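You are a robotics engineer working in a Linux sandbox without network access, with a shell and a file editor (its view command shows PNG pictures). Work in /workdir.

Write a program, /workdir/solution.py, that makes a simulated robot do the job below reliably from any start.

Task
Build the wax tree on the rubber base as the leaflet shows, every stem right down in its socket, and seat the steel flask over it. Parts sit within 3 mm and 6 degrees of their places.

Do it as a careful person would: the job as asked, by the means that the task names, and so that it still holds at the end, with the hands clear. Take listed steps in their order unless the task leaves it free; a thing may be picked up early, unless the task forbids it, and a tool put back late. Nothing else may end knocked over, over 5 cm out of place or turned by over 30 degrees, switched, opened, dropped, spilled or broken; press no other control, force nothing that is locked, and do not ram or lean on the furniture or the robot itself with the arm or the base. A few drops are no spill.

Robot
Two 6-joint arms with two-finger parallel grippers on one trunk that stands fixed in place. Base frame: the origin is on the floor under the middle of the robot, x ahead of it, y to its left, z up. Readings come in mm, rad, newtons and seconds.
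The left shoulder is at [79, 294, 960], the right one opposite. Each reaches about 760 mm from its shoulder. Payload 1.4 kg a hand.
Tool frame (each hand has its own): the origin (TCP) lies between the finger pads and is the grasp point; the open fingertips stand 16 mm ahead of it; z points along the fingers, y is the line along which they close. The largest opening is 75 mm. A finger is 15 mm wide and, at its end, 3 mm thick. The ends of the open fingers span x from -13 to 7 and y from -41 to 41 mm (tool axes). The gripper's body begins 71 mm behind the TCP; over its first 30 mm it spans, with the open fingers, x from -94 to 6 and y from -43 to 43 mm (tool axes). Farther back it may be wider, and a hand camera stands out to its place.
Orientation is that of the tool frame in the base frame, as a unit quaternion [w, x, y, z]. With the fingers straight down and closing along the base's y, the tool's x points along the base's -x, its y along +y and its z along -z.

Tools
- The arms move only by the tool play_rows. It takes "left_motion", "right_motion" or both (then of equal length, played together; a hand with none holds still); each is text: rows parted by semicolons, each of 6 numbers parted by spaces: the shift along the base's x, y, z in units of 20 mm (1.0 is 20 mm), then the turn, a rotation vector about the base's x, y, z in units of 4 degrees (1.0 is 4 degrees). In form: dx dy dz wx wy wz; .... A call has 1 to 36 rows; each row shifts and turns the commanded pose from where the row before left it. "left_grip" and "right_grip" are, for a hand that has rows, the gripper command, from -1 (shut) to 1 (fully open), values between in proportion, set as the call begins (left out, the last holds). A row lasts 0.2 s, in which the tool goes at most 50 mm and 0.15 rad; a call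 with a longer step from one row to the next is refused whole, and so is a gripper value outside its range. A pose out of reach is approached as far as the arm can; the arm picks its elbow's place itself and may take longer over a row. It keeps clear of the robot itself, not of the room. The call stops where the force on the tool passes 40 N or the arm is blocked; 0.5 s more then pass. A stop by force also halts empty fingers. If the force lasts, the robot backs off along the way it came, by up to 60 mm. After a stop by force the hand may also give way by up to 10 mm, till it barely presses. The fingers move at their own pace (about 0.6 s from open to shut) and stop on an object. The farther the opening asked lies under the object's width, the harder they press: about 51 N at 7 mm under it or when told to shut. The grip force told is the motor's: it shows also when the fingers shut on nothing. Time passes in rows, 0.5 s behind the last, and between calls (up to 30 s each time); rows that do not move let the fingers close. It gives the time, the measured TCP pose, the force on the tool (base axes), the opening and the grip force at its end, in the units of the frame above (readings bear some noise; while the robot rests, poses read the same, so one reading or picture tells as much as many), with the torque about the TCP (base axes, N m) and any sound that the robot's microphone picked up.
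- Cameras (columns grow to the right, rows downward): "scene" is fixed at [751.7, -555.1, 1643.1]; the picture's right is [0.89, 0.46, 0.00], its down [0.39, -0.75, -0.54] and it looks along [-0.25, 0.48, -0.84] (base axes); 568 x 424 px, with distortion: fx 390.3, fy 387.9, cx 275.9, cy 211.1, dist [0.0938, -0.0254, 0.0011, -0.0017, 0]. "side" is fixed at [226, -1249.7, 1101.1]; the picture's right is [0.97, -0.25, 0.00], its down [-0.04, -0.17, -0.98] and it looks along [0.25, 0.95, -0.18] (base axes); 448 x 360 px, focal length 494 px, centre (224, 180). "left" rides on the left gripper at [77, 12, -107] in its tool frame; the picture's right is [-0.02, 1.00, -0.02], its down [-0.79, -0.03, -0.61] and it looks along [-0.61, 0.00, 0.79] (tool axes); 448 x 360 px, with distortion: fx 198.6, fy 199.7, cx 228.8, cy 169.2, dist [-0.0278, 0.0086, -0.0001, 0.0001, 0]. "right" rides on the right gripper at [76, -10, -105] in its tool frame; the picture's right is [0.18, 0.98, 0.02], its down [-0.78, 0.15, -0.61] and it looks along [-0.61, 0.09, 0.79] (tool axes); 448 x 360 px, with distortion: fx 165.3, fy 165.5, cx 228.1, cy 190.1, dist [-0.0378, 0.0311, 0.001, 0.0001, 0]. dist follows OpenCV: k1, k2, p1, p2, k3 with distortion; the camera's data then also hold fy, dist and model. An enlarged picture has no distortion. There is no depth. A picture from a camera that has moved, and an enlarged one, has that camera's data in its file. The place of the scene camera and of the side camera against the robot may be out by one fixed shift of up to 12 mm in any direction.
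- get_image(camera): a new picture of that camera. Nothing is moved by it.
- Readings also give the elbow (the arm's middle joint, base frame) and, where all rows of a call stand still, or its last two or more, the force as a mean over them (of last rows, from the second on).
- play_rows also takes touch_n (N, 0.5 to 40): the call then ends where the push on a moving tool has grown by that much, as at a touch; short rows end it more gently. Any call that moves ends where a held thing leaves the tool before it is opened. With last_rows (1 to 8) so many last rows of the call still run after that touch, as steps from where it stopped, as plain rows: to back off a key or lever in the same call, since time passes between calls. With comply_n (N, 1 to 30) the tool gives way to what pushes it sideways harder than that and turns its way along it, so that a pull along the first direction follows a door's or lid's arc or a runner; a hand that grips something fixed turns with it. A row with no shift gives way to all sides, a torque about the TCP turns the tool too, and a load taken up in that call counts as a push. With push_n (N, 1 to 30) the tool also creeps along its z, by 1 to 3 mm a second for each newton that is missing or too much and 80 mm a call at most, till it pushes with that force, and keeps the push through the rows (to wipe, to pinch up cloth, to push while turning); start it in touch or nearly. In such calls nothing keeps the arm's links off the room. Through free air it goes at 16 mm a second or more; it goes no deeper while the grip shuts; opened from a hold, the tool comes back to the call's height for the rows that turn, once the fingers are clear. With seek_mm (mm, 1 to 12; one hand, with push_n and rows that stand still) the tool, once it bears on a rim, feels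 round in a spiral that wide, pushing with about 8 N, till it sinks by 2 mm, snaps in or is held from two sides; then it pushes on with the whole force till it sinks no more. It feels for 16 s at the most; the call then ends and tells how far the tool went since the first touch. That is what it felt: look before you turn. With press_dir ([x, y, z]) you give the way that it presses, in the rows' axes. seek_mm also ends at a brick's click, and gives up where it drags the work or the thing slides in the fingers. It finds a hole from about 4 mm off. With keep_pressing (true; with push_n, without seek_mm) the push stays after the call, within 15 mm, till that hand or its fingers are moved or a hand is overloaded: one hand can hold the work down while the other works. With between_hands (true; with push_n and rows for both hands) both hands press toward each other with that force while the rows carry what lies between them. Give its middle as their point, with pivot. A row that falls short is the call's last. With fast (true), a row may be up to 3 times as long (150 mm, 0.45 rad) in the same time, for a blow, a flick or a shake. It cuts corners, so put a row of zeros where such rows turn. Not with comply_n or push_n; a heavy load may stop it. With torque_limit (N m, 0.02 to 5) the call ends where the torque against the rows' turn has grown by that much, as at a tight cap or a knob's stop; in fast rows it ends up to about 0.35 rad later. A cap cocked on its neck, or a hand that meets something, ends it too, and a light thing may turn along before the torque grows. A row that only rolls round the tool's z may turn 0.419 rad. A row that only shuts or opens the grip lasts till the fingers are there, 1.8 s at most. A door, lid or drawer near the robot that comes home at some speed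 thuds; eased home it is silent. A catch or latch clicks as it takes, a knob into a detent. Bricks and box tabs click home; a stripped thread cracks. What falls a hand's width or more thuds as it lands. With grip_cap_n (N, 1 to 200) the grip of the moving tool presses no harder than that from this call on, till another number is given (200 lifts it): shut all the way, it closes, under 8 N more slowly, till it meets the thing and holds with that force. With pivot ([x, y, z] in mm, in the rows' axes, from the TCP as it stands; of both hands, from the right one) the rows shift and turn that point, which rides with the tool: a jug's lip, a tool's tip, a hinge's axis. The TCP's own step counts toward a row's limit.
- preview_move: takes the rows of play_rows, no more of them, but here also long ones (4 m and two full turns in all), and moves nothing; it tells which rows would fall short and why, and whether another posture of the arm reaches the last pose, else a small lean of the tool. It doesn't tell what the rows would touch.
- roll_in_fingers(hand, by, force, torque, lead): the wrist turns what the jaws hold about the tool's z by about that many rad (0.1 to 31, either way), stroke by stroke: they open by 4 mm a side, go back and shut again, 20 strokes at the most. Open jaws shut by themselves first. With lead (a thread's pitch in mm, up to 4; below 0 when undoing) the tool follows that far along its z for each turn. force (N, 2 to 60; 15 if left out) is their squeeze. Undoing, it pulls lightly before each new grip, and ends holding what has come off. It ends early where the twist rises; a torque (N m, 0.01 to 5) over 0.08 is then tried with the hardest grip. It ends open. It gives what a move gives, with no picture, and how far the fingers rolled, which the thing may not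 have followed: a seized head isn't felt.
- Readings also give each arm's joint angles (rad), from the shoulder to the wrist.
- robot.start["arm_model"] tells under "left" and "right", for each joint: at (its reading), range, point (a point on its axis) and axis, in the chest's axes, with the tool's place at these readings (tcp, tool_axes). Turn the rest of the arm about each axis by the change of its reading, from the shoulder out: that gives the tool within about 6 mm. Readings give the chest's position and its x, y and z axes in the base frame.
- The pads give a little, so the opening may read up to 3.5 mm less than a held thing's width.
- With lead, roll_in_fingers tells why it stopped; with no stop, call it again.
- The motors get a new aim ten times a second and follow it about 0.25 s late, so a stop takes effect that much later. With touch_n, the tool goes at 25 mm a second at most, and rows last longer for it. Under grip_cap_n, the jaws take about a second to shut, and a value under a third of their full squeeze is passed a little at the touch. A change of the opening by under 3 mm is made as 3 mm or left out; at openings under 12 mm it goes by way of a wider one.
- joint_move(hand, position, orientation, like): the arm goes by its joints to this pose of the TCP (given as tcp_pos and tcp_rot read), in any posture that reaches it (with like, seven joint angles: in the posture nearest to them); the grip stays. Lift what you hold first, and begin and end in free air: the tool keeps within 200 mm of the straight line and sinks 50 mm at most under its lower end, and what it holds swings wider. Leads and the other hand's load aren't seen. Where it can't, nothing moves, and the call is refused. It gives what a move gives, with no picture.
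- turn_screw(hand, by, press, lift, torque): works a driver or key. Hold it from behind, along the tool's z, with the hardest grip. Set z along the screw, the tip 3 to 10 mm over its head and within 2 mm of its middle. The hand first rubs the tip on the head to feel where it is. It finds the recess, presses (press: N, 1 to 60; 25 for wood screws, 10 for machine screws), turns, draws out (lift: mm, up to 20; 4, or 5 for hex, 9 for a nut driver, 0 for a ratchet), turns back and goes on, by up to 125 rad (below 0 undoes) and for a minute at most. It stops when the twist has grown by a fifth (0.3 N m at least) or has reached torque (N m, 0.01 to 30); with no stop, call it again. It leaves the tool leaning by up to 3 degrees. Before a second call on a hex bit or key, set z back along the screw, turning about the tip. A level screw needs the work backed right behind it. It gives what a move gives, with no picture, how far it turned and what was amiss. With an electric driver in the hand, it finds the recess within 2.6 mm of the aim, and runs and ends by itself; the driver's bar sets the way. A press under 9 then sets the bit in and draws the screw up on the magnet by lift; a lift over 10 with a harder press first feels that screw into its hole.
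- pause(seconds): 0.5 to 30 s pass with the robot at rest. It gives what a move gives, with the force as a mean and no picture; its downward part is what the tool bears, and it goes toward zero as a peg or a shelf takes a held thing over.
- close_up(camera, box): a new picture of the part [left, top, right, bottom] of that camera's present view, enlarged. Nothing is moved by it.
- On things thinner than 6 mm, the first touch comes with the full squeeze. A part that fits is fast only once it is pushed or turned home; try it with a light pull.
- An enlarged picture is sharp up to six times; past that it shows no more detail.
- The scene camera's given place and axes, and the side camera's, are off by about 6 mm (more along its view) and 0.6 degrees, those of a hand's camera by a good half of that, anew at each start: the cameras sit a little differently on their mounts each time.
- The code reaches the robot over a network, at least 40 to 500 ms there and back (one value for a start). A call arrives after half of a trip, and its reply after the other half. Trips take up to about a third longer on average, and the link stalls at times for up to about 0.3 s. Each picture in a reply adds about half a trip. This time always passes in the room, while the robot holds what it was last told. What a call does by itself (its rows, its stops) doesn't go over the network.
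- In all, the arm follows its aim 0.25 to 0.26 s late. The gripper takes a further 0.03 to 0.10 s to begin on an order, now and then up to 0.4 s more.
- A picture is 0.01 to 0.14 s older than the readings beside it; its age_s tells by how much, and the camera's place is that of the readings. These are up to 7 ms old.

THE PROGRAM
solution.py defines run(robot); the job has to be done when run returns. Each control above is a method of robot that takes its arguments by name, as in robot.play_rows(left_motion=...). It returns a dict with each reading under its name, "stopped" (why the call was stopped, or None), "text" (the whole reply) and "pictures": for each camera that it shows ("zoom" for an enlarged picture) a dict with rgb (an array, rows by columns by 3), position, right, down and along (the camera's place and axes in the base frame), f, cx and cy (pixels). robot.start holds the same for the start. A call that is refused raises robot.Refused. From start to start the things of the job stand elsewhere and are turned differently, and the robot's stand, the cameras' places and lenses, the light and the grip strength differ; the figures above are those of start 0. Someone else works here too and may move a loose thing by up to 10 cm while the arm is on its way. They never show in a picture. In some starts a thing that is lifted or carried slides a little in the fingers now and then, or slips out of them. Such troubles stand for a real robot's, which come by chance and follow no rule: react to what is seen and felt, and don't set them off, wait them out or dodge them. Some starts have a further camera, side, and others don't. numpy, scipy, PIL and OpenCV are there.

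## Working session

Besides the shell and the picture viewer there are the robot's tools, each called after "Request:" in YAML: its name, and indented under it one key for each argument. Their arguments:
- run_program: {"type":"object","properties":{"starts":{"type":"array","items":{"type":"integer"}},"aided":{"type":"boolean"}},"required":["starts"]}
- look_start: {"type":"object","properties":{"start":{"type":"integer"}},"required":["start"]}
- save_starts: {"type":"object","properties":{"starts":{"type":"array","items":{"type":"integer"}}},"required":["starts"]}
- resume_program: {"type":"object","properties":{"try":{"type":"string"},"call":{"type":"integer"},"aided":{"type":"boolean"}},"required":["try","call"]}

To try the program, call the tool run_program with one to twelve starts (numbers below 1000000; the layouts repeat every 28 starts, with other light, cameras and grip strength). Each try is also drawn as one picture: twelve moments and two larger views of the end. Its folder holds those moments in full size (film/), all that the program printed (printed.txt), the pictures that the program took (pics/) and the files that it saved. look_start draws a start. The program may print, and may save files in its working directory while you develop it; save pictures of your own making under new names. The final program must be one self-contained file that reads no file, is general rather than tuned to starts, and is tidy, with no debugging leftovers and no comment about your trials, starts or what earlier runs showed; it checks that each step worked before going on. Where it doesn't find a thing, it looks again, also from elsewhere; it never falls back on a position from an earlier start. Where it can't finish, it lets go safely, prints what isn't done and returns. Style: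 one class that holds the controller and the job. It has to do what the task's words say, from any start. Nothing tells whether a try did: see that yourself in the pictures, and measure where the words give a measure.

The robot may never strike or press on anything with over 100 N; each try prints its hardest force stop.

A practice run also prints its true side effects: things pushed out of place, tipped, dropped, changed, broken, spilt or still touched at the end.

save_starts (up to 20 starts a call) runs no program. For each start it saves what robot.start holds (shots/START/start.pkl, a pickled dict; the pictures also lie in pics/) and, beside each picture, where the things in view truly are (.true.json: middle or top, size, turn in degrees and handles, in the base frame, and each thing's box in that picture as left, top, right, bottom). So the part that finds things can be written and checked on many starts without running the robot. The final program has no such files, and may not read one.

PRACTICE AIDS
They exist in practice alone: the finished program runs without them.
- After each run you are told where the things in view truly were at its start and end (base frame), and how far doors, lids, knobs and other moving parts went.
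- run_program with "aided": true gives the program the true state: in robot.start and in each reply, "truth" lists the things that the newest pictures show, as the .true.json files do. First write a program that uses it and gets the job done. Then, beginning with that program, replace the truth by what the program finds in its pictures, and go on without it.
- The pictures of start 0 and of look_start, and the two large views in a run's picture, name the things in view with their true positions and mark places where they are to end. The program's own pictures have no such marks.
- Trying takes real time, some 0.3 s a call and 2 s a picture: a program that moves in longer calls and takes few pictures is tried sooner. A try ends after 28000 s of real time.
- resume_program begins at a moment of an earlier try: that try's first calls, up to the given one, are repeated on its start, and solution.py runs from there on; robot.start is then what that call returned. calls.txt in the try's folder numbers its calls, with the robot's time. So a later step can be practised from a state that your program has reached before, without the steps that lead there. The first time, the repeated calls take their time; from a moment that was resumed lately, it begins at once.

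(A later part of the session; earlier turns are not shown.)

```bash
cd /workdir && cat src/b_kinds.py src/i_plan.py
```

```text
# ---------------------------------------------------------------- the parts (mm)

SOCKETS = [turn(k * 90 * DEG * Z) @ shift([15.11, 0, 13.64]) @ turn(35 * DEG * Y) for k in range(4)]
SOCKET_DEPTH = 7.5
HUB_HEIGHT = 34.0
BASE_HEIGHT = 22.0
SPRUE_LENGTH = 121.0
SPRUE_DEPTH = 16.0
RACK_HEIGHT = 17.0
DISH_HEIGHT = 6.2
FALL_HEIGHT = 7.0  # about how high over the bench a part that has fallen may lie
FINGER = np.array([(-71, -94, 26), (-56, -96, 26), (-52, -58.3, 25.5), (-25, -34.8, 13.7), (-10.2, -22.7, 7.7),
                   (14, -4.5, 3.2), (16, -2, 2.7)])  # at each z: the least x and the thickness


def pinches(places, width, spots, cost=0.0, rough=False, opening=19.0, hover=0.0, press=0.0, angles=range(0, 360, 10)):
    """Grips that close along the y of each place, coming from some angles round it with the fingers wider by opening.

    spots lists where on the pads (x, z) the place may lie, and at what cost. A rough grip is good for fetching a thing
    but not for fitting it. The fingers are lined up by hover over the grip, then lowered and pressed on the bench by press.
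    """
    return [Record(T=place @ turn(angle * DEG * Y) @ shift([-x, 0, -z]), width=width, opening=opening, cost=cost + extra, rough=rough, hover=hover, press=press)
            for place in places for angle in angles for x, z, extra in spots]


def wall(radius, height, angles=(0,)):
    """Places on a round wall, facing in and out."""
    return [turn(angle * DEG * Z) @ shift([0, radius, height]) @ turn(flip * Z) for angle in angles for flip in (0, np.pi)]


def rest(T=np.eye(4), holder=0.0, wobble=0.3, rise=0.3):
    """A way to lie on the bench, or to stand in a holder of some height, give or take some degrees and mm."""
    return Record(T=T, holder=holder, wobble=wobble, doubt=spread((15, 15, rise), (wobble, wobble, 12), T))


def falls(shape, twins):
    """The ways in which a part may come to lie when it is dropped, on the bench or on something low."""
    corners, downs = shape.points[shape.faces], []
    points = shape.points - np.average(corners.sum(1) / 4, axis=0, weights=np.linalg.det(corners))
    for down in sorted(ConvexHull(points).equations[:, :3], key=lambda down: (points @ down).max()):
        tipped = unit(down + 0.35 * unit(np.cross(down, shape.normals[::3] + 0.01)))
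        if (points @ tipped.T).max(0).min() > (points @ down).max() - 0.02 and all((twins[:, :3, :3] @ other @ down).max() < 0.95 for other in downs):
            downs.append(down)
            yield rest(pose(Rotation.align_vectors([-Z], [down])[0].as_matrix(), (FALL_HEIGHT + (shape.points @ down).max()) * Z), wobble=8, rise=8)


def table(grips):
    return Record(**{key: np.array([vars(grip)[key] for grip in grips]) for key in vars(grips[0])})


def define(name, colour, solids, grips, rests, spacing, folds, squeeze, catch, length=0.0, play=None, rolls=(), flips=()):
    """A kind of part, with the ways to grip it and the ways in which it may lie on the bench.

    folds is its symmetry about z, flips are its other symmetries, and squeeze is the grip (N) that suits it. Its tip lies
    by length under its origin, and finds its way into a seat from as far off as catch. There it can still move by play.
    """
    shape, twins = mesh(*solids), np.array([flip @ turn(2 * np.pi * k / folds * Z) for flip in (pose(), *flips) for k in range(folds)])
    kind = Record(name=name, colour=colour, shape=shape, studs=studs(shape, spacing), twins=twins, rests=rests, falls=[*falls(shape, twins), *rolls],
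                  squeeze=squeeze, catch=catch, play=play, tip=-length * Z, stem=6.5 - length if length else -np.inf, grips=table(grips))
    for way in kind.rests + kind.falls:
        half = 180 / (folds if abs(way.T[2, 2]) > 0.95 else 1)
        way.yaws = (np.arange(half, 3 * half, 15) % (2 * half) - half) * DEG
        hidden = np.array([-np.inf, -np.inf, way.holder - way.T[2, 3] if way.holder else -np.inf])
        way.seen = Record(colour=colour, stem=kind.stem, shape=mesh(*[(np.maximum(points, hidden + 0.01 * points * Z), faces) for points, faces in solids]))
    return kind


def on_pad(points):
    """How far inside the edge of the pads some points of the tool's frame lie."""
    x, _, z = np.transpose(points)
    return np.min([7 - x, 0.8 * (x - np.interp(z, *FINGER.T[:2])), 16 - z, z + 10], axis=0)


def define_ring(name, colour, radius, width, rounding, head=(), head_width=0.0):
    """A ring pattern: its middle is the origin, its stem points down z, and y goes through its hole."""
    length = radius + 13
    corners = [(radius - rounding, 1), (8.65 + rounding, 1), (8.65 + rounding, -1), (radius - rounding, -1)]
    profile = [(r + rounding * np.cos(angle), side * (width / 2 - rounding) + rounding * np.sin(angle))
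               for k, (r, side) in enumerate(corners) for angle in (k + np.arange(4) / 3) * 90 * DEG]
    solids = [lathe(profile, 32, turn(90 * DEG * X), hollow=True), *head,
              lathe([(1.17, -length), (1.47, 0.3 - length), (1.47, 1 - radius)], 12)]
    grips = pinches([pose()], width, [(5, 14, 0), (10, 11, 0.2), (2.5, 13, 0.1), (0, 15, 0.3), (4, 18, 0.8), (-4, 18, 1.2), (3, 21, 1.8)])
    if head:  # a head that is caught by the pads' edge is shot out like a pip
        depths = [on_pad(apply(inverse(grip.T), head[0][0])) for grip in grips]
        grips = ([grip for grip, depth in zip(grips, depths) if depth.max() < -2]
                 + [Record(**vars(grip) | {"width": head_width}) for grip, depth in zip(grips, depths) if depth.mean() > 3.3])
    for angle, side in itertools.product([*range(-30, 46, 15)] + [-90] * (not head), (90, -90)):
        place = turn(angle * DEG * Y) @ shift((radius + 7) / 2 * X) @ turn(side * DEG * Z)
        grips += pinches([place], radius - 7, [(-1, 14, 0.3), (2, 13.8, 0), (5, 14.5, 0.3), (7.8, 13.6, 2)], 1 + 4 * (angle > 30), True, 10.5, hover=9)
    stem = shift((4.5 - length) * Z)
    for grip in pinches([stem @ turn(angle * DEG * Y) @ turn(90 * DEG * Z) for angle in (-12, 0, 12)], 3, [(-1, 14.5, 0), (2.5, 14.5, 0), (6, 14.8, 0)],
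                        0, True, 12, hover=9, press=1.5):
        grip.T = shift(-np.clip(3.5 + on_pad(apply(inverse(grip.T), solids[0][0])).max(), 0, 2.5) * Z) @ grip.T  # keeps the pads off the ring
        grips.append(grip)
    grips += pinches([stem @ turn(angle * DEG * Z) for angle in range(0, 180, 20)], 3, [(1.5, 11, 0)], 1, True, 12, angles=range(0, 360, 15))
    lean = max(head_width - width, 0) / 4 / radius
    rests = [rest(shift((width / 2 + radius * lean) * Z) @ turn((90 * DEG - lean) * X), wobble=1.5),
             rest(shift((length + 7) * Z), RACK_HEIGHT, 2, 1.5)]
    if head:
        rests.append(rest(shift(head[-1][0][:, 2].max() * Z) @ turn(np.pi * X)))
    rolls = [rest(shift((radius + FALL_HEIGHT) * Z) @ turn(angle * DEG * Y), wobble=10, rise=8) for angle in range(65, 181, 23)]
    return define(name, colour, solids, grips, rests, spacing=3, folds=2, squeeze=20, catch=1.0, length=length, rolls=rolls)


SIGNET = define_ring("signet ring", "green", 11.45, 6.1, 0.9, head_width=10.8, head=[
    lathe([(6.45, 10.27), (6.95, 10.77), (6.95, 12.95), (6.45, 13.45)], 20, oval=0.777)])
BAND = define_ring("wide band", "blue", 10.93, 7.9, 0.7)
SOLITAIRE = define_ring("solitaire", "purple", 10.35, 3.95, 0.6, head_width=6.7, head=[
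    lathe([(2.95, 10.3), (3.35, 10.7), (3.35, 11.9)], 12),
    *[lathe([(0.65, 11.4), (0.65, 14.6)], 6, turn(k * 60 * DEG * Z) @ shift(2.6 * X)) for k in range(6)]])
HUB = define("hub", "red",
             [lathe([(8.05, 0), (8.05, HUB_HEIGHT), (6.0, HUB_HEIGHT), (5.15, 33.15), (5.15, 0)], 4, hollow=True),
              *[lathe([(3.57, -11), (3.57, 0), (2.45, 0), (1.6, -0.85), (1.6, -8)], 16, T) for T in SOCKETS]],
             pinches([shift(29.5 * Z)], 16.1, [(1, 9, 0), (1, 13, 1.5)])
             + pinches([shift(30.5 * Z) @ turn(a * DEG * Z) for a in range(0, 90, 15)], 22, [(2, 14, 0)], 3, True, hover=9, angles=np.arange(0, 360, 1.5))
             + pinches([shift(11.6 * Z)], 36, [(0, 8, 0)], 25, True)  # across the sockets, to pass on a hub that has fallen over
             + pinches([turn(45 * DEG * Z) @ shift([x, 0, 12.3]) for x in (-10, 10)], 28, [(0, 8, 0)], 25, True),
             [rest()],
             spacing=3.5, folds=4, squeeze=8, catch=1.3, play=spread(0.15, (0.5, 0.5, 1.5)))
SPRUE = define("sprue", "red", [lathe([(4.15, 0), (4.95, 0.8), (4.95, SPRUE_LENGTH - 1.45), (3.5, SPRUE_LENGTH)], 4)],
               [grip for z, cost in ((70, 0), (90, 0.3), (110, 0.8))
                for grip in pinches([shift(z * Z)], 9.9, [(-2, 3, 0), (1, 12, 1.5)], cost)] + pinches([shift(55 * Z)], 9.9, [(1, 13, 0)], 20, True),
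               [rest(shift(4.95 * Z) @ turn(90 * DEG * X) @ shift(-60 * Z)), rest(shift(8 * Z), 28, 1, 1.5)],
               spacing=5, folds=4, squeeze=20, catch=0.9, play=spread((0.2, 0.2, 0.4), 1.2))
BASE = define("base", "black",
              [lathe([(56, 0.8), (56, 20), (53, 20), (50.5, 17.3), (50.5, DISH_HEIGHT), (22, DISH_HEIGHT), (13, BASE_HEIGHT)], 64),
               lathe([(5.05, BASE_HEIGHT - 1), (5.05, BASE_HEIGHT + 0.02)], 4)],
              pinches(wall(53.2, 16.5, range(0, 90, 15)), 5.5, [(1, 9, 0)]), [rest()],
              spacing=7, folds=4, squeeze=200, catch=5)
FLASK = define("flask", "steel", [lathe([(50, 0), (50, 150), (48, 150), (48, 0)], 64, hollow=True)],
               pinches(wall(49, 140), 2, [(-1, 5, 0)]) + pinches(wall(47.7, 142), 4, [(2, 2, 5)]) + pinches(wall(47, 148), 6, [(1.5, -2, 0)], rough=True, angles=range(0, 360, 4)), [rest()],
               spacing=10, folds=24, squeeze=200, catch=2, flips=[shift(150 * Z) @ turn(np.pi * X)])
TIERS = (SIGNET, BAND, SOLITAIRE)
BULKY = (BASE, FLASK)
PARTS = (BASE, FLASK, SPRUE) + 3 * (HUB,) + 4 * TIERS


def make_seat(kind, parent, T, depth, clear=0.0):
    """A part's place on another. It goes in by depth, and is clear of the tree when lifted by clear."""
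    return Record(kind=kind, parent=parent, T=T, depth=depth, clear=max(clear, depth))


@functools.cache
def sprue_seat(base):
    return make_seat(SPRUE, base, shift((BASE_HEIGHT - SPRUE_DEPTH) * Z), SPRUE_DEPTH)


@functools.cache
def hub_seat(sprue, tier):
    height = SPRUE_DEPTH + tier * HUB_HEIGHT
    return make_seat(HUB, sprue, shift(height * Z), SPRUE_LENGTH - height)


@functools.cache
def ring_seats(hub, kind):
    return [make_seat(kind, hub, T @ shift(-kind.tip - SOCKET_DEPTH * Z), SOCKET_DEPTH) for T in SOCKETS]


@functools.cache
def flask_seat(base):
    return make_seat(FLASK, base, shift(DISH_HEIGHT * Z), 14, 132)


def cheapest(kind, grips, costs):
    """The best of a kind's grips in a table of costs by twin and grip."""
    twin, k = np.unravel_index(costs.argmin(), costs.shape)
    return Record(**{key: column[k] for key, column in vars(grips).items()} | {"T": kind.twins[twin] @ grips.T[k]})


@functools.lru_cache
def fingers(width, margin=0):
    """The two fingers at an opening, in the tool's frame, with a margin round the pads."""
    hollows = (4.8, 4.8, 2.5, 1.3, 0, 0, 0)
    return mesh(*[loft([[(x, side * (width / 2 + y), z) for x, y in ((7 + margin, inner), (7 + margin, outer), (least, outer), (least, inner))]
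                        for (z, least, outer), inner in zip(FINGER + margin * np.array([1, -0.7, 0.3]), hollows)]) for side in (1, -1)])


@functools.lru_cache
def holder(height):
    """The wood round a part that stands in a holder."""
    return mesh(cuboid((-21, -21, 0), (21, 21, height)))


    # ------------------------------------------------------------ choosing grips and places

    def vary(self, costs):
        """Costs, upset the more the more steps have just failed, so that the next try differs."""
        return costs + min(self.failures, 4) * (2 * self.random.random() + self.random.random(np.shape(costs)))

    def snag_costs(self, eyes):
        """What it costs to have a hand's camera near where it was when one of the last steps failed."""
        return sum(8 * np.exp(-np.sum((eyes[..., :3, 3] - snag) ** 2, axis=-1) / 50 ** 2) for snag in self.snags[-8:])

    def grip_costs(self, arm, tools, widths, cost, lift, opening, obstacles, held=False, wary=False):
        """Adds what it costs to have the tool at each pose, to come or go with open fingers and to lift.

        A grip that is held already may do with smaller margins. A wary hand keeps out of
        room that has not been seen to be free, unless looking again and again has not helped.
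        """
        stages = joints(arm, np.array([tools, tools @ shift(-STANDOFF * Z), shift(lift) @ tools]))
        spare, deepest = leeway(arm, stages).min(0), 5 + 15 * max(self.failures - 1, 0) if wary else np.inf
        cost = cost + np.where(spare > 0.02 - 0.06 * held, 0.25 / np.maximum(spare, 0.02), np.inf)
        if wary:
            cost = cost + self.snag_costs(tools @ shift(-STANDOFF * Z) @ arm.mount)
        for q, weight in zip(stages, (10 if wary else 15, 5, 3)):
            live = np.isfinite(cost)
            if live.any():
                spans = [np.broadcast_to(span, live.shape)[live] for span in (widths, widths + opening)]
                room, dip = self.clearance(bulk(arm, q[live], *spans), obstacles)
                cost[live] += np.where((room > 1 - 1.5 * held) & (dip < deepest), weight / np.clip(room, 1, 25), np.inf) + np.sqrt(dip)
        return cost

    def has_room(self, arm, thing, T, width, opening, slack=1):
        """Whether a hand can get to a pose round a part that is not quite where it was planned."""
        q = joints(arm, T)
        return leeway(arm, q) > -0.05 * slack and self.clearance(bulk(arm, q, width, width + opening), self.obstacles(thing))[0][0] > -0.5 * slack ** 2

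    def lift_for(self, thing):
        return (45 if thing.kind is FLASK else 30) * Z if thing.parent is self.bench else (thing.seat.clear + 20) * self.world(thing)[:3, 2]

    def taking_costs(self, arm, thing, T, lift=30 * Z):
        kind, grips = thing.kind, thing.kind.grips
        costs = np.where(grips.rough & (self.is_in_rack(thing) or thing.parent in self.things), np.inf, own_costs(kind))
        return self.grip_costs(arm, T @ kind.twins[:, None] @ grips.T, grips.width, costs, lift, grips.opening, self.obstacles(thing), wary=True)

    def fitting_costs(self, arm, seat, tree=(), gone=(), held=False):
        """What each twin of each grip, or of the grip that is held, costs at a seat. The hand's camera should see the part's tip."""
        kind, T = seat.kind, self.world(seat.parent) @ seat.T
        grips = Record(T=inverse(arm.load.T)[None], width=arm.width, rough=arm.grip.rough) if held else kind.grips
        tools, ousted = T @ kind.twins[:, None] @ grips.T, [thing for thing in self.things if thing.seat is seat or thing.kind is kind is BASE]
        obstacles = self.obstacles(*ousted, *gone) + [apply(item.T, studs(item.shape, 5)) for item in tree]
        if seat.parent is self.bench:
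            return self.grip_costs(arm, tools, grips.width, 0, 25 * Z, OPEN_TO_LEAVE, obstacles, held)
        if kind is HUB:  # the palm has to keep well off the sprue's top
            obstacles.append(apply(self.world(seat.parent), SPRUE.studs + 8 * Z))
        cost = self.grip_costs(arm, tools, grips.width, np.where(grips.rough, np.inf, 0), (seat.clear + 22) * T[:3, 2], OPEN_TO_LEAVE, obstacles, held)
        live = np.isfinite(cost)
        if kind is not FLASK:
            cost += 10 * ~in_view(arm.camera.lens, (inverse(tools @ arm.mount) @ T @ shift(kind.tip - 15 * Z))[..., :3, 3], 0.02)
        if kind in TIERS and live.any():
            marks = apply(T, kind.tip + seat.depth * Z + np.array([(0, y, z) for y in (-4, 4) for z in (2, 9)]))
            tree = tree or [item for item in self.scenery() if item.owner and item.owner.seat and item.owner not in ousted]
            cost[live] += 10 * (1 - visible_share(marks, (tools[live] @ arm.mount)[:, :3, 3], tree))
        return cost

    def ways_to_fit(self, thing, T, lift, fitting):
        """For each seat, given its fitting costs: the cheapest way to get a part there from T, as (cost, arm, grip)."""
        kind, ways = thing.kind, [[] for _ in fitting]
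        for arm in self.arms:
            taking = self.vary(self.taking_costs(arm, thing, T, lift))
            for costs, found in zip(fitting, ways):
                onward = np.minimum(onward_costs(arm, kind, taking.min(0), costs), relay_costs(kind))
                found.append(((taking + onward).min(), arm, cheapest(kind, kind.grips, taking + onward)))
        return [min(found, key=lambda way: way[0]) for found in ways]

    def seat_costs(self, seat):
        return {arm: self.fitting_costs(arm, seat).min(0) for arm in self.arms}

    def meeting(self, giver, costs):
        """The cheapest way to pass on what a hand holds, given what each grip costs the other: (cost, the giver's posture, that grip)."""
        taker, kind = giver.other, giver.load.kind
        offers = np.tile(np.eye(4), (50000, 1, 1))
        offers[:, :3, :3] = Rotation.random(len(offers), self.random).as_matrix()
        offers[:, :3, 3] = self.random.uniform([280, -150, 80], [540, 150, 320], (len(offers), 3)) + self.bench.T[:3, 3]
        giving = joints(giver, np.array([offers, offers @ shift(-STANDOFF * Z)]))
        live = leeway(giver, giving).min(0) > 0.25
        offers, giving, obstacles, best = offers[live], giving[:, live], self.obstacles(), (np.inf, None, None)
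        ease = 0.08 * np.abs(giving[0] - giver.goal).sum(1)
        ease += (offers[:, 2, 3] - self.bench.T[2, 3] - 80) / 150 + 2 * np.exp(-self.room_for()[cells(offers[:, :3, 3])] / 30)  # best low over the bare bench
        for _ in range(40):
            cost, grip = PASSING_COST + costs.min(), cheapest(kind, kind.grips, costs)
            if cost + 2 >= best[0]:
                break
            costs.flat[costs.argmin()] = np.inf
            taking = joints(taker, np.array([offers @ giver.load.T @ grip.T @ shift(-back * Z) for back in (0, STANDOFF)]))
            spare = np.minimum(leeway(taker, taking), leeway(giver, giving)).min(0)
            effort = cost + ease + 0.3 / np.maximum(spare, 0.01)
            for n in np.argsort(effort)[:min(25, np.sum((spare > 0.1) & (effort + 0.5 < best[0])))]:
                bodies = bulk(giver, giving[:, n], 0, giver.width), bulk(taker, taking[:, n], 0, 30)
                rooms, dips = np.hstack([self.clearance(body, obstacles) for body in bodies])
                least = min(rooms.min() - 15, arms_distance(*bodies).min())
                total = effort[n] + 25 / np.clip(least, 1e-3, 30) + dips.max() / 5
                if least > 3 and total < best[0]:
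                    best = total, giving[0, n], grip
                    self.note = round(cost, 1), round(least), offers[n, :3, 3].round()  # DEV
        return best

    def way_to_pass(self, giver, fitting):
        """The cheapest meeting from which a ring gets to its seat: in the other hand or, if need be, by being passed back."""
        kind = giver.load.kind
        costs = self.vary(passing_costs(giver, kind, giver.load.T, giver.width, min(giver.grip.opening, OPEN_TO_LEAVE)))
        way = self.meeting(giver, costs + fitting[giver.other])
        if way[0] > RELAY_COST - 8:
            way = self.meeting(giver, costs + onward_costs(giver.other, kind, costs.min(0), fitting))
        return way

    def room_for(self, *things):
        """For each cell of the bench, how far it is from all but some parts and the bare top."""
        free = cv2.morphologyEx((self.bare > 1).astype(np.uint8), cv2.MORPH_CLOSE, np.ones((3, 3)))
        for points in self.obstacles(*things):
            free[cells(points)] = 0
        return CELL * cv2.distanceTransform(free, cv2.DIST_L2, 5)

    def way_to_swivel(self, thing):
        """The cheapest way to swivel a ring that stands in the rack: (cost, arm, prod, push)."""
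        T, ways = self.world(thing), []
        for arm in self.arms:
            costs = self.vary(self.grip_costs(arm, T @ thing.kind.twins[:, None] @ PRODS.T, 0, 0, 0 * Z, 0, self.obstacles(thing), wary=True))
            prod = cheapest(thing.kind, PRODS, costs)
            ways.append((costs.min(), arm, prod, -13 * np.sign(prod.T[1, 3]) * T[:3, 1]))
        return min(ways, key=lambda way: way[0])

    def way_to_draw(self, thing):
        """The cheapest way to draw a lying ring nearer and into the open: (cost, arm, hook, pull)."""
        kind, T, room, obstacles, best = thing.kind, self.world(thing), self.room_for(thing), self.obstacles(thing), (np.inf,)
        tools = T @ kind.twins[:, None] @ hooks(kind).T
        for arm, angle in itertools.product(self.arms, range(0, 360, 15)):
            pulls = apply(turn(angle * DEG * Z), np.outer(range(0, 76, 15), X))
            costs = np.where((tools[..., :3, 2] @ unit(pulls[1]) < -0.4) | (tools[..., 2, 2] < -0.8), 0, np.inf)  # a low hand can only pull toward itself
            rooms = np.minimum(room[cells(T[:3, 3] + pulls)], 60)
            reach = np.linalg.norm((T[:3, 3] + pulls - arm.foot)[:, :2], axis=1)
            bother = 0.4 * (np.maximum(reach - EASY_REACH, 0) + np.maximum(OFF_TRUNK - T[0, 3] - pulls[:, 0], 0)) - 0.3 * rooms
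            for k in range(1, len(pulls)):
                if rooms[k] < min(rooms[0] - 3, 20) or bother[k:].min() >= bother[0]:
                    break
                costs = np.maximum(costs, self.grip_costs(arm, tools, 0, hooks(kind).cost, pulls[k], 0, obstacles, wary=True))
                if k > 1 and bother[k] < bother[0]:
                    total = self.vary(2 * costs + bother[k])
                    best = min(best, (total.min(), arm, cheapest(kind, hooks(kind), total), pulls[k]), key=lambda way: way[0])
        return best

    def free_spots(self, thing, count, movable=()):
        """Places on the bare bench with room for a part, well apart, the handiest for both arms first."""
        room = self.room_for(thing, *movable) - min(thing.kind.shape.radius, 57)
        cost = np.where(room > 8, np.linalg.norm(BENCH_GRID - HANDY_PLACE, axis=-1) - 2 * np.minimum(room, 45), np.inf)
        spots = []
        while len(spots) < count and cost.min() < np.inf:
            spots.append(BENCH_GRID.reshape(-1, 3)[cost.argmin()])
            cost[np.linalg.norm(BENCH_GRID - spots[-1], axis=-1) < 40] = np.inf
        return spots

    def bench_seat(self, kind, spot, yaw, rest=None):
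        rest = rest or kind.rests[0]
        return Record(rest=rest, **vars(make_seat(kind, self.bench, shift(spot - FALL_HEIGHT * (rest in kind.falls) * Z) @ turn(yaw * Z) @ rest.T, 0)))

    def way_to_relay(self, arm, fitting):
        """The cheapest place to set a part down so that it can be taken anew with a grip that suits its seat: (cost, place, twin)."""
        thing, best = arm.load, (np.inf,)
        rests = thing.kind.rests[:1] + [thing.rest] * (thing.kind not in TIERS and thing.rest in thing.kind.falls)
        for spot, (rest, yaw) in itertools.product(self.free_spots(thing, 5), [(rest, yaw) for rest in rests for yaw in rest.yaws[::2]]):
            place = self.bench_seat(thing.kind, spot, yaw, rest)
            costs = self.fitting_costs(arm, place, held=True)
            if costs.min() < np.inf:
                cost = 12 + costs.min() + self.ways_to_fit(thing, self.bench.T @ place.T, 30 * Z, [fitting])[0][0]
                best = min(best, (cost, place, thing.kind.twins[costs.argmin()]), key=lambda way: way[0])
        return best

    def small_parts(self, site=None):
        """The hubs and rings that lie loose on the bench, or only those that lie on a site for the base."""
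        return [thing for thing in self.known() if thing.parent is self.bench and thing.kind in (HUB, *TIERS) and not thing.rest.holder
                and (not site or np.linalg.norm((self.surface(thing) - self.world(site)[:3, 3])[:, :2], axis=1).min() < 64)]

    def site_cost(self, site, fetching):
        """How hard it would be to clear a site, to build the tree there and to watch that. fetching is what a ring costs each hand."""
        base, blockers = Record(parent=self.bench, T=site.T), self.small_parts(site)
        sprue = sprue_seat(base)
        hub = hub_seat(sprue, 0)
        tree = [prop(seat.kind.shape, self.world(seat)) for seat in (site, sprue, hub)]
        costs = [min(70, *[(self.fitting_costs(arm, seat, tree[:parts], [self.base, *blockers]) + own_costs(seat.kind)).min()
                           + 2 * fetching[arm] * (seat.parent is hub) for arm in self.arms])
                 for seat, parts in [(flask_seat(base), 1), (hub, 2)] + [(seat, 3) for seat in ring_seats(hub, TIERS[0])]]
        distance = max(np.linalg.norm((site.T[:3, 3] - arm.foot)[:2]) for arm in self.arms)
        return sum(costs) + sum(4 if thing.kind is HUB else 10 for thing in blockers) + max(distance - 500, 0) / 12
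```

```bash
cd /workdir && cat src/h_hand.py
```

```text
    # ------------------------------------------------------------ taking and letting go

    def travel(self, arm, q):
        path = self.route(arm, q, self.body(arm.other))
        if path is None:
            raise RuntimeError(f"no clear way for the {arm.name} arm")
        arm.free_trim = arm.trim
        self.follow(arm, path)

    def arrive(self, arm, poses, focus, watched, across):
        """Takes a hand to the first of the poses that it will work in, and posts the other hand to watch.

        watched lists parts and where they will be.
        """
        postures = joints(arm, np.array(poses))
        path = self.route(arm, postures[0])
        if path is None:
            raise RuntimeError(f"no clear way for the {arm.name} arm")
        scenery = self.scenery_round(focus) + self.arm_scenery(arm, postures[-1], 2.5) + [prop(thing.kind.shape, T) for thing, T in watched if thing is arm.load]
        groups = [nearest_few(apply(T, thing.kind.studs), focus) for thing, T in watched]
        distance = max([190] + [3.2 * thing.kind.shape.radius for thing, _ in watched])
        body = bulk(arm, np.vstack([path[::3], postures]), 0, arm.width)
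        self.take_post(arm.other, focus, across, distance, body, groups, scenery, apply(body.T @ arm.load.T, arm.load.kind.studs) if self.is_laden(arm) else ())
        self.travel(arm, postures[0])

    def observe(self, arm, thing, marks=(), strict=False):
        """Looks at a part with both hands' cameras, and at the parts that mark its seat.

        One of those has to show, and so has the part, unless it goes out of sight on its way
        into the seat. If strict, it has to show to the working hand unless something hides it.
        """
        before, sightings, proof = self.belief(), [], 0
        for look, seer in ((self.look, arm.camera), (self.watch, arm)):
            thing.proof = 0
            sightings.append(look(seer, [*marks, thing]))
            proof += thing.proof
        seen = np.any(sightings, axis=0)
        if strict and not sightings[0][-1] and self.shown(arm.camera, thing) > 0.7:
            seen[-1] = False
        entering = marks and arm.load and self.misfit(thing, thing.bound_for).height < thing.bound_for.depth
        hidden = entering and not seen[-1] and all(self.shown(watcher.camera, thing) < 0.5 for watcher in self.arms)
        lacking = [thing] * (proof < 0 or not (seen[-1] or hidden)) + list(marks[-1:]) * (not seen[:-1].any())
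        if lacking:
            self.return_to(before)
            self.doubted += lacking
            self.snags.append(self.world(arm.other.camera)[:3, 3])
            raise RuntimeError(f"the {lacking[0].kind.name} is not where it was")

    def make_up(self, arm, share):
        """Aims from now on so as to make up for a share of what the joints have missed."""
        arm.trim = np.clip(arm.trim + share * (arm.goal - arm.q), -arm.errors[0] - 0.13, -arm.errors[0] + 0.13)

    def come_again(self, arm, T, run_up):
        """Backs off and comes to T anew, so that the joints stop as they did the last time."""
        q = joints(arm, T)
        self.follow(arm, [*straight_path(arm, tool_at(arm, arm.goal), tool_at(arm, q + run_up), 4), *np.linspace(q + run_up, q, 8)])
        self.note_arrival(arm, q + run_up)  # DEV

    def back_out(self, arm):
        """Leaves a tight place by the way that was noted for it."""
        way, arm.way_out = arm.way_out, None
        if way is not None:
            self.slide(arm, shift(way) @ tool_at(arm, arm.goal), 3 + np.linalg.norm(way) / 40)

    def dock(self, arm, thing, grip):
        """Brings open fingers round a part. Gives how far they are off the grip, between the pads."""
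        def off_by(height, strict=False):
            self.unsettle(thing, 0.5)
            self.observe(arm, thing, strict=strict)
            miss = difference(shift(height * Z) @ self.world(thing) @ grip.T @ shift(10 * Z), arm.T @ shift(10 * Z))
            log(f"  dock [{self.robot.n}]", height, miss[:3].round(1), (miss[3:] / DEG).round(), "F", arm.force.round())  # DEV
            return miss

        tolerance = np.r_[np.array([1.3, 1.8, 1.3]) * max(thing.kind.catch, 1 if grip.width else 1.6), np.full(3, 0.1 if grip.rough else 0.06)]
        self.snags.append(self.world(arm.camera)[:3, 3])
        miss = off_by(0, self.failures < 4) + STANDOFF * np.eye(6)[2]
        if np.any(np.abs(miss) > [20, 20, 20, 0.35, 0.35, 0.35]) or not self.has_room(arm, thing, self.world(thing) @ grip.T, grip.width, grip.opening):
            raise RuntimeError(f"the {thing.kind.name} lies otherwise than it seemed")
        hover, back = grip.hover, Z if grip.hover else -arm.T[:3, 2]
        run_up, unloaded = run_up_for(arm, self.world(thing) @ grip.T, 12 * back), arm.force
        arm.way_out = STANDOFF * back
        self.make_up(arm, 1)
        trim, up, short = arm.trim, np.r_[arm.T[2, :3], 0, 0, 0], 0
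        for attempt in range(10):
            self.come_again(arm, shift(hover * Z) @ self.world(thing) @ grip.T, run_up)
            miss, push = off_by(hover), (arm.force - unloaded) @ back
            if np.all(np.abs(miss - up * np.clip(up @ miss, -hover / 4, hover / 4)) < tolerance * (1 + 0.12 * attempt + (push > 6))):
                if hover:
                    self.slide(arm, shift(-(hover + grip.press + short + up @ miss) * Z) @ tool_at(arm, arm.goal), 2)
                    miss = off_by(0)
                    short = np.clip(up @ miss, 0, 3)
                if not hover or np.all(np.abs(miss - up * np.clip(up @ miss, -grip.press, 0)) < tolerance * [2, 1.6, 2 + grip.press * (0.25 + 0.1 * attempt), 2, 2, 2]):
                    self.snags.pop()
                    return miss
                if up @ miss > 7:
                    break
            elif push > 8 or np.linalg.norm(arm.motion[:3, :6] @ (arm.trim - trim)) > 18:
                break
            else:
                self.make_up(arm, 0.7)
        raise RuntimeError(f"the {arm.name} hand does not get round the {thing.kind.name}")

    def grasp(self, arm, thing, grip):
        """Shuts a hand that stands off a part on it."""
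        miss, arm.grip, arm.tries = self.dock(arm, thing, grip), grip, 0
        self.follow(arm, 4 * [arm.goal], **{f"{arm.name}_grip": -1.0, "grip_cap_n": thing.kind.squeeze})
        log("  closed", arm.width, self.reply[f"{arm.name}_gripper_force"])  # DEV
        if not 0.35 * grip.width < arm.width < grip.width + (7 if grip.rough or thing.kind in BULKY else 0.5):
            self.doubted.append(thing)
            self.release(arm)
            raise RuntimeError(f"the {arm.name} hand did not get hold of the {thing.kind.name}")
        free = np.array([1, 0, 1, 0, 1, 0])  # the pads leave these as they were
        T = inverse(nudge(grip.T @ shift(10 * Z), miss * free) @ shift(-10 * Z))
        J = adjoint(inverse(T)) @ (free[:, None] * self.relation(arm, thing)[1])
        self.assume(thing, arm, T, J @ self.doubt @ J.T + spread(0.3, grip.rough * np.array([4, 10, 4])))
        arm.load, thing.seat, thing.seated, thing.handled = thing, None, False, True
        self.unsettle(thing, 3)

    def approach(self, arm, thing, grip, lift):
        """Brings a hand to where it stands off a part, and the other hand to watch."""
        T = self.world(thing) @ grip.T
        log("PICK" if grip.width else "DRAW", thing.kind.name, self.middle(thing).round(), arm.name, round(grip.width, 1), inverse(grip.T)[:3, 2:].T.ravel().round(1), "pitch", round(np.arcsin(min(-T[2, 2], 1)) / DEG), *[lift.round()] * (not grip.width))  # DEV
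        self.set_opening(arm, grip.width + grip.opening)
        sight = T[:3, :3] @ unit(arm.mount[:3, 3])
        self.arrive(arm, [T @ shift(-STANDOFF * Z), shift(lift) @ T, T], apply(T, 10 * Z), [(thing, self.world(thing))], skew(sight))
        if thing.parent is self.bench and thing.kind not in BULKY:
            self.check_turn(thing)

    def draw(self, thing, arm, hook, pull):
        """Moves a ring with the fingertips, and looks where it has got to."""
        self.approach(arm, thing, hook, pull)
        thing.handled |= not thing.rest.holder
        self.dock(arm, thing, hook)
        self.slide(arm, shift(pull) @ tool_at(arm, arm.goal), 3)
        log("  drawn", (arm.T[:3, 3] - tool_at(arm, arm.goal)[:3, 3]).round(1), arm.force.round())  # DEV
        self.back_out(arm)
        before = thing.T
        self.lose(thing)
        self.search(thing.kind)
        thing.checked = thing.found and np.dot(gap(before, thing.T), (1, 50)) > 15
        if not thing.checked:
            raise RuntimeError(f"the {thing.kind.name} did not follow the fingers")

    def is_stuck(self, arm):
        """Whether the rack has come up with a ring: then the hand feels its weight, and the stem does not show."""
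        if self.robot.pause(seconds=1)[f"{arm.name}_ft_force"][2] > -1.8:
            return False
        stem = apply(self.world(arm.load), arm.load.kind.tip + np.outer((1, 4, 7), Z))
        self.take_post(arm.other, stem[0], [X, Y], 170, None, 2 * [stem], self.scenery_round(stem[0]) + self.arm_scenery(arm, arm.q, 2.5))
        arm.load.proof = 0
        self.look(arm.other.camera, [arm.load])
        log("STUCK?", arm.load.proof)  # DEV
        return arm.load.proof < 1

    def pick(self, arm, thing, grip):
        lift, in_rack = self.lift_for(thing), self.is_in_rack(thing)
        self.approach(arm, thing, grip, lift)
        self.grasp(arm, thing, grip)
        start, arm.way_out = tool_at(arm, arm.goal), lift
        self.back_out(arm)
        if in_rack and self.is_stuck(arm):
            self.slide(arm, start, 2)
            self.lose(thing)
            self.release(arm)
            raise RuntimeError(f"the {thing.kind.name} stuck in the rack")
        if self.is_laden(arm):
            self.make_up(arm, 0.8)
            self.follow(arm, 3 * [arm.goal])
        self.observe(arm, thing)
        self.make_up(arm, 0.8)
        log("  in hand", (difference(grip.T, inverse(thing.T)) * [1, 1, 1, 57, 57, 57]).round(1))  # DEV

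    def hand_over(self, giver, offer, grip):
        taker, thing = giver.other, giver.load
        log("PASS", *self.note, grip.width, inverse(grip.T)[:3, 2:].T.ravel().round(1))  # DEV
        self.set_opening(taker, grip.width + grip.opening)
        self.arrive(giver, [tool_at(giver, offer)], apply(tool_at(giver, offer), 10 * Z), [], Z)
        self.observe(giver, thing)
        self.travel(taker, joints(taker, self.world(thing) @ grip.T @ shift(-STANDOFF * Z)))
        self.grasp(taker, thing, grip)
        taker.way_out = None
        self.release(giver)
        self.observe(taker, thing)
        log("  in hand", (difference(grip.T, inverse(thing.T)) * [1, 1, 1, 57, 57, 57]).round(1))  # DEV

    def release(self, arm):
        """Opens a hand and draws it back."""
        self.relax(arm)
        self.follow(arm, [arm.goal])
        arm.load, arm.way_out = None, -STANDOFF * arm.T[:3, 2]
        self.set_opening(arm, arm.width + min(arm.grip.opening, OPEN_TO_LEAVE))
        self.back_out(arm)

    def set_down(self, arm, seat, twin):
        """Lays what a hand holds on the bench."""
        thing, T = arm.load, self.bench.T @ seat.T @ twin
        log("SET", thing.kind.name, T[:3, 3], arm.name)  # DEV
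        self.arrive(arm, [shift(height * Z) @ T @ inverse(thing.T) for height in (25, 0)], T[:3, 3], [(thing, T)], Z)
        self.observe(arm, thing)
        for camera in (arm.camera, arm.other.camera):
            self.get_bearings(camera, 2)
        self.make_up(arm, 1)
        arm.way_out = 30 * Z
        self.slide(arm, shift(-3 * Z) @ T @ inverse(thing.T), 2.5)
        self.assume(thing, self.bench, seat.T, seat.rest.doubt / 9)
        thing.rest, thing.seat, thing.seated = seat.rest, seat, thing is self.base
        self.release(arm)
        self.observe(arm, thing)

    def put_aside(self, arm):
        """Lets what a hand holds go just over a free place of the bench, however it may come to lie."""
        thing, body = arm.load, self.body(arm)
        low = min(self.surface(thing)[:, 2].min(), hand_studs(body)[..., 2].min() - 3) - self.bench.T[2, 3]
        middle = self.middle(thing) * [1, 1, 0]
        poses = np.array([shift(spot + (2 - low) * Z) @ turn(yaw * Z) @ shift(-middle) @ arm.T
                          for spot in self.free_spots(thing, 8) for yaw in np.arange(0, 360, 15) * DEG])
        costs = self.grip_costs(arm, poses, arm.width, 0, 25 * Z, OPEN_TO_LEAVE, self.obstacles())
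        log("ASIDE", thing.kind.name, costs.min())  # DEV
        if costs.min() == np.inf:
            self.go_home(arm)
            raise RuntimeError(f"no place to put the {thing.kind.name}")
        T = poses[self.vary(costs).argmin()]
        self.arrive(arm, [shift(25 * Z) @ T, T], T[:3, 3], [], Z)
        self.slide(arm, T, 3)
        self.lose(thing)
        self.release(arm)

    # ------------------------------------------------------------ fitting

    def misfit(self, thing, seat):
        """How far a part's tip is beside and above its place in a seat, and by how much the part leans and is twisted."""
        tip = shift(thing.kind.tip)
        miss = min((difference(self.world(seat.parent) @ seat.T @ twin @ tip, self.world(thing) @ tip) for twin in thing.kind.twins),
                   key=lambda miss: miss[3:] @ miss[3:])
        return Record(aside=np.hypot(*miss[:2]), height=miss[2], lean=np.hypot(*miss[3:5]), twist=abs(miss[5]),
                      all=miss,  # DEV
                      )

    def sits_well(self, thing, grace=0):
        """Whether a part is right down in its seat and not twisted by more than a few degrees."""
        miss = self.misfit(thing, thing.seat)
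        return miss.aside < (5 if thing.kind is FLASK else 2.8) and miss.height < 2.5 and (thing.kind is FLASK or miss.twist < (3 + max(thing.refits, grace)) * DEG)

    def check_fit(self, arm, thing, seat, touched):
        hubs = [hub for hub in self.things if hub.kind is HUB and hub.seated]
        self.unsettle(thing, touched)
        self.unsettle(seat.parent, touched)
        self.observe(arm, thing, (hubs or [self.base]) * (thing.kind is HUB) + [seat.parent])
        self.note_fit(arm, thing, seat)  # DEV
        return self.misfit(thing, seat)

    def insert(self, arm, seat, twin):
        """Brings what a hand holds over a seat and down into it. Lets go only once it is seen to be in."""
        thing, kind = arm.load, arm.load.kind
        log("INSERT", kind.name, arm.name, (self.world(seat.parent) @ seat.T)[:3, 2])  # DEV

        def tool(height):
            return self.world(seat.parent) @ seat.T @ twin @ shift(height * Z) @ inverse(thing.T)

        mouth = tool(seat.depth) @ thing.T
        focus, axis = apply(mouth, kind.tip), mouth[:3, 2]
        across = unit(np.cross(axis, (tool(seat.depth) @ arm.mount)[:3, 3] - focus))
        watched = [(thing, tool(height) @ thing.T) for height in {seat.depth, seat.clear}] + [(seat.parent, self.world(seat.parent))]
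        self.arrive(arm, [tool(seat.clear + 22), tool(0), tool(seat.depth)], focus, watched, across)
        self.check_fit(arm, thing, seat, 0.5)
        self.make_up(arm, 1)
        if not self.line_up(arm, seat, tool):
            self.base.checked, arm.tries = False, arm.tries + 1
            raise RuntimeError(f"the {kind.name} does not go in")
        self.attach(thing, seat.parent)
        thing.seat, thing.checked = seat, False
        self.release(arm)
        self.check_fit(arm, thing, seat, 2)
        thing.seated = self.sits_well(thing)
        if not thing.seated:
            thing.refits += 1
            raise RuntimeError(f"the {kind.name} sits badly")

    def line_up(self, arm, seat, tool):
        """Comes to a seat's mouth again and again till the part is right over it, then pushes it home. Tells whether it went in."""
        thing, place, axis = arm.load, self.world(seat), self.world(seat)[:3, 2]
        height, run_up, held_off = seat.clear + 2, run_up_for(arm, tool(seat.depth), 12 * axis), 0
        for attempt in range(18):
            arm.way_out = (seat.clear + 22 - height) * axis
            self.come_again(arm, tool(height), run_up)
            miss = self.check_fit(arm, thing, seat, 0.2)
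            held_off = (held_off + 1) * (miss.height > height + 4)
            if thing.kind in TIERS and gap(place, self.world(seat))[0] > 5.5:  # the hand shoves the tree, so this grip will not do
                arm.tries += 1
                break
            if held_off > 2 or not self.has_room(arm, thing, tool(0), arm.width, 0, slack=2.5):
                break
            if height > seat.depth + 2 and miss.aside < 4:
                height = max(height - 28, seat.depth + 2)
            elif miss.aside < thing.kind.catch * (0.8 + 0.03 * attempt) and miss.lean < 3 * DEG and not held_off:
                if self.push_home(arm, seat, tool):
                    return True
                continue
            self.make_up(arm, 0.6)
        return False

    def push_home(self, arm, seat, tool):
        """Pushes a part that hovers over its seat down, circling where it catches. Draws it out again if that fails or the seat gives way."""
        thing, place = arm.load, self.world(seat)
        axis, miss, stuck, stalls = place[:3, 2], self.misfit(thing, seat), False, 0
        aim = seat.depth - 5.5
        T = shift((aim - miss.height) * axis) @ tool_at(arm, arm.goal)
        while stalls < 3 and max(miss.aside, gap(place, self.world(seat))[0] - 1) < 1.5 + thing.kind.catch:
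            arm.way_out = (seat.clear + 22 - aim) * axis
            self.slide(arm, T, 1.8 if aim > seat.depth - 12 else 3)
            if stuck:
                self.wiggle(arm, self.world(thing), 1.5 + 0.7 * stalls, (1 if thing.kind in TIERS else 4 + 1.5 * stalls) * DEG)
            before, miss = miss, self.check_fit(arm, thing, seat, 1 + stuck)
            if aim < 0 and miss.height < 1.5 + 0.4 * stalls:
                return True
            stuck = miss.height > max(aim + 2.5, 1.5)
            stalls += stuck and miss.height > before.height - 1.5
            aim = max(miss.height - (3.5 + stalls if stuck else 5 if miss.height > seat.depth - 4.5 else 20), -2 - stalls)
            T = tool(aim)
            if thing.kind is SPRUE:  # the bare base may slide, and only a straight push gets past its rubber lip
                T = pressing(arm, tool(miss.height - 2), self.world(thing)[:3, 3], -(1.2 + stalls) * axis) if stuck else T
                place = self.world(seat)
        self.slide(arm, tool(seat.depth + 5), 3)
        return False
```

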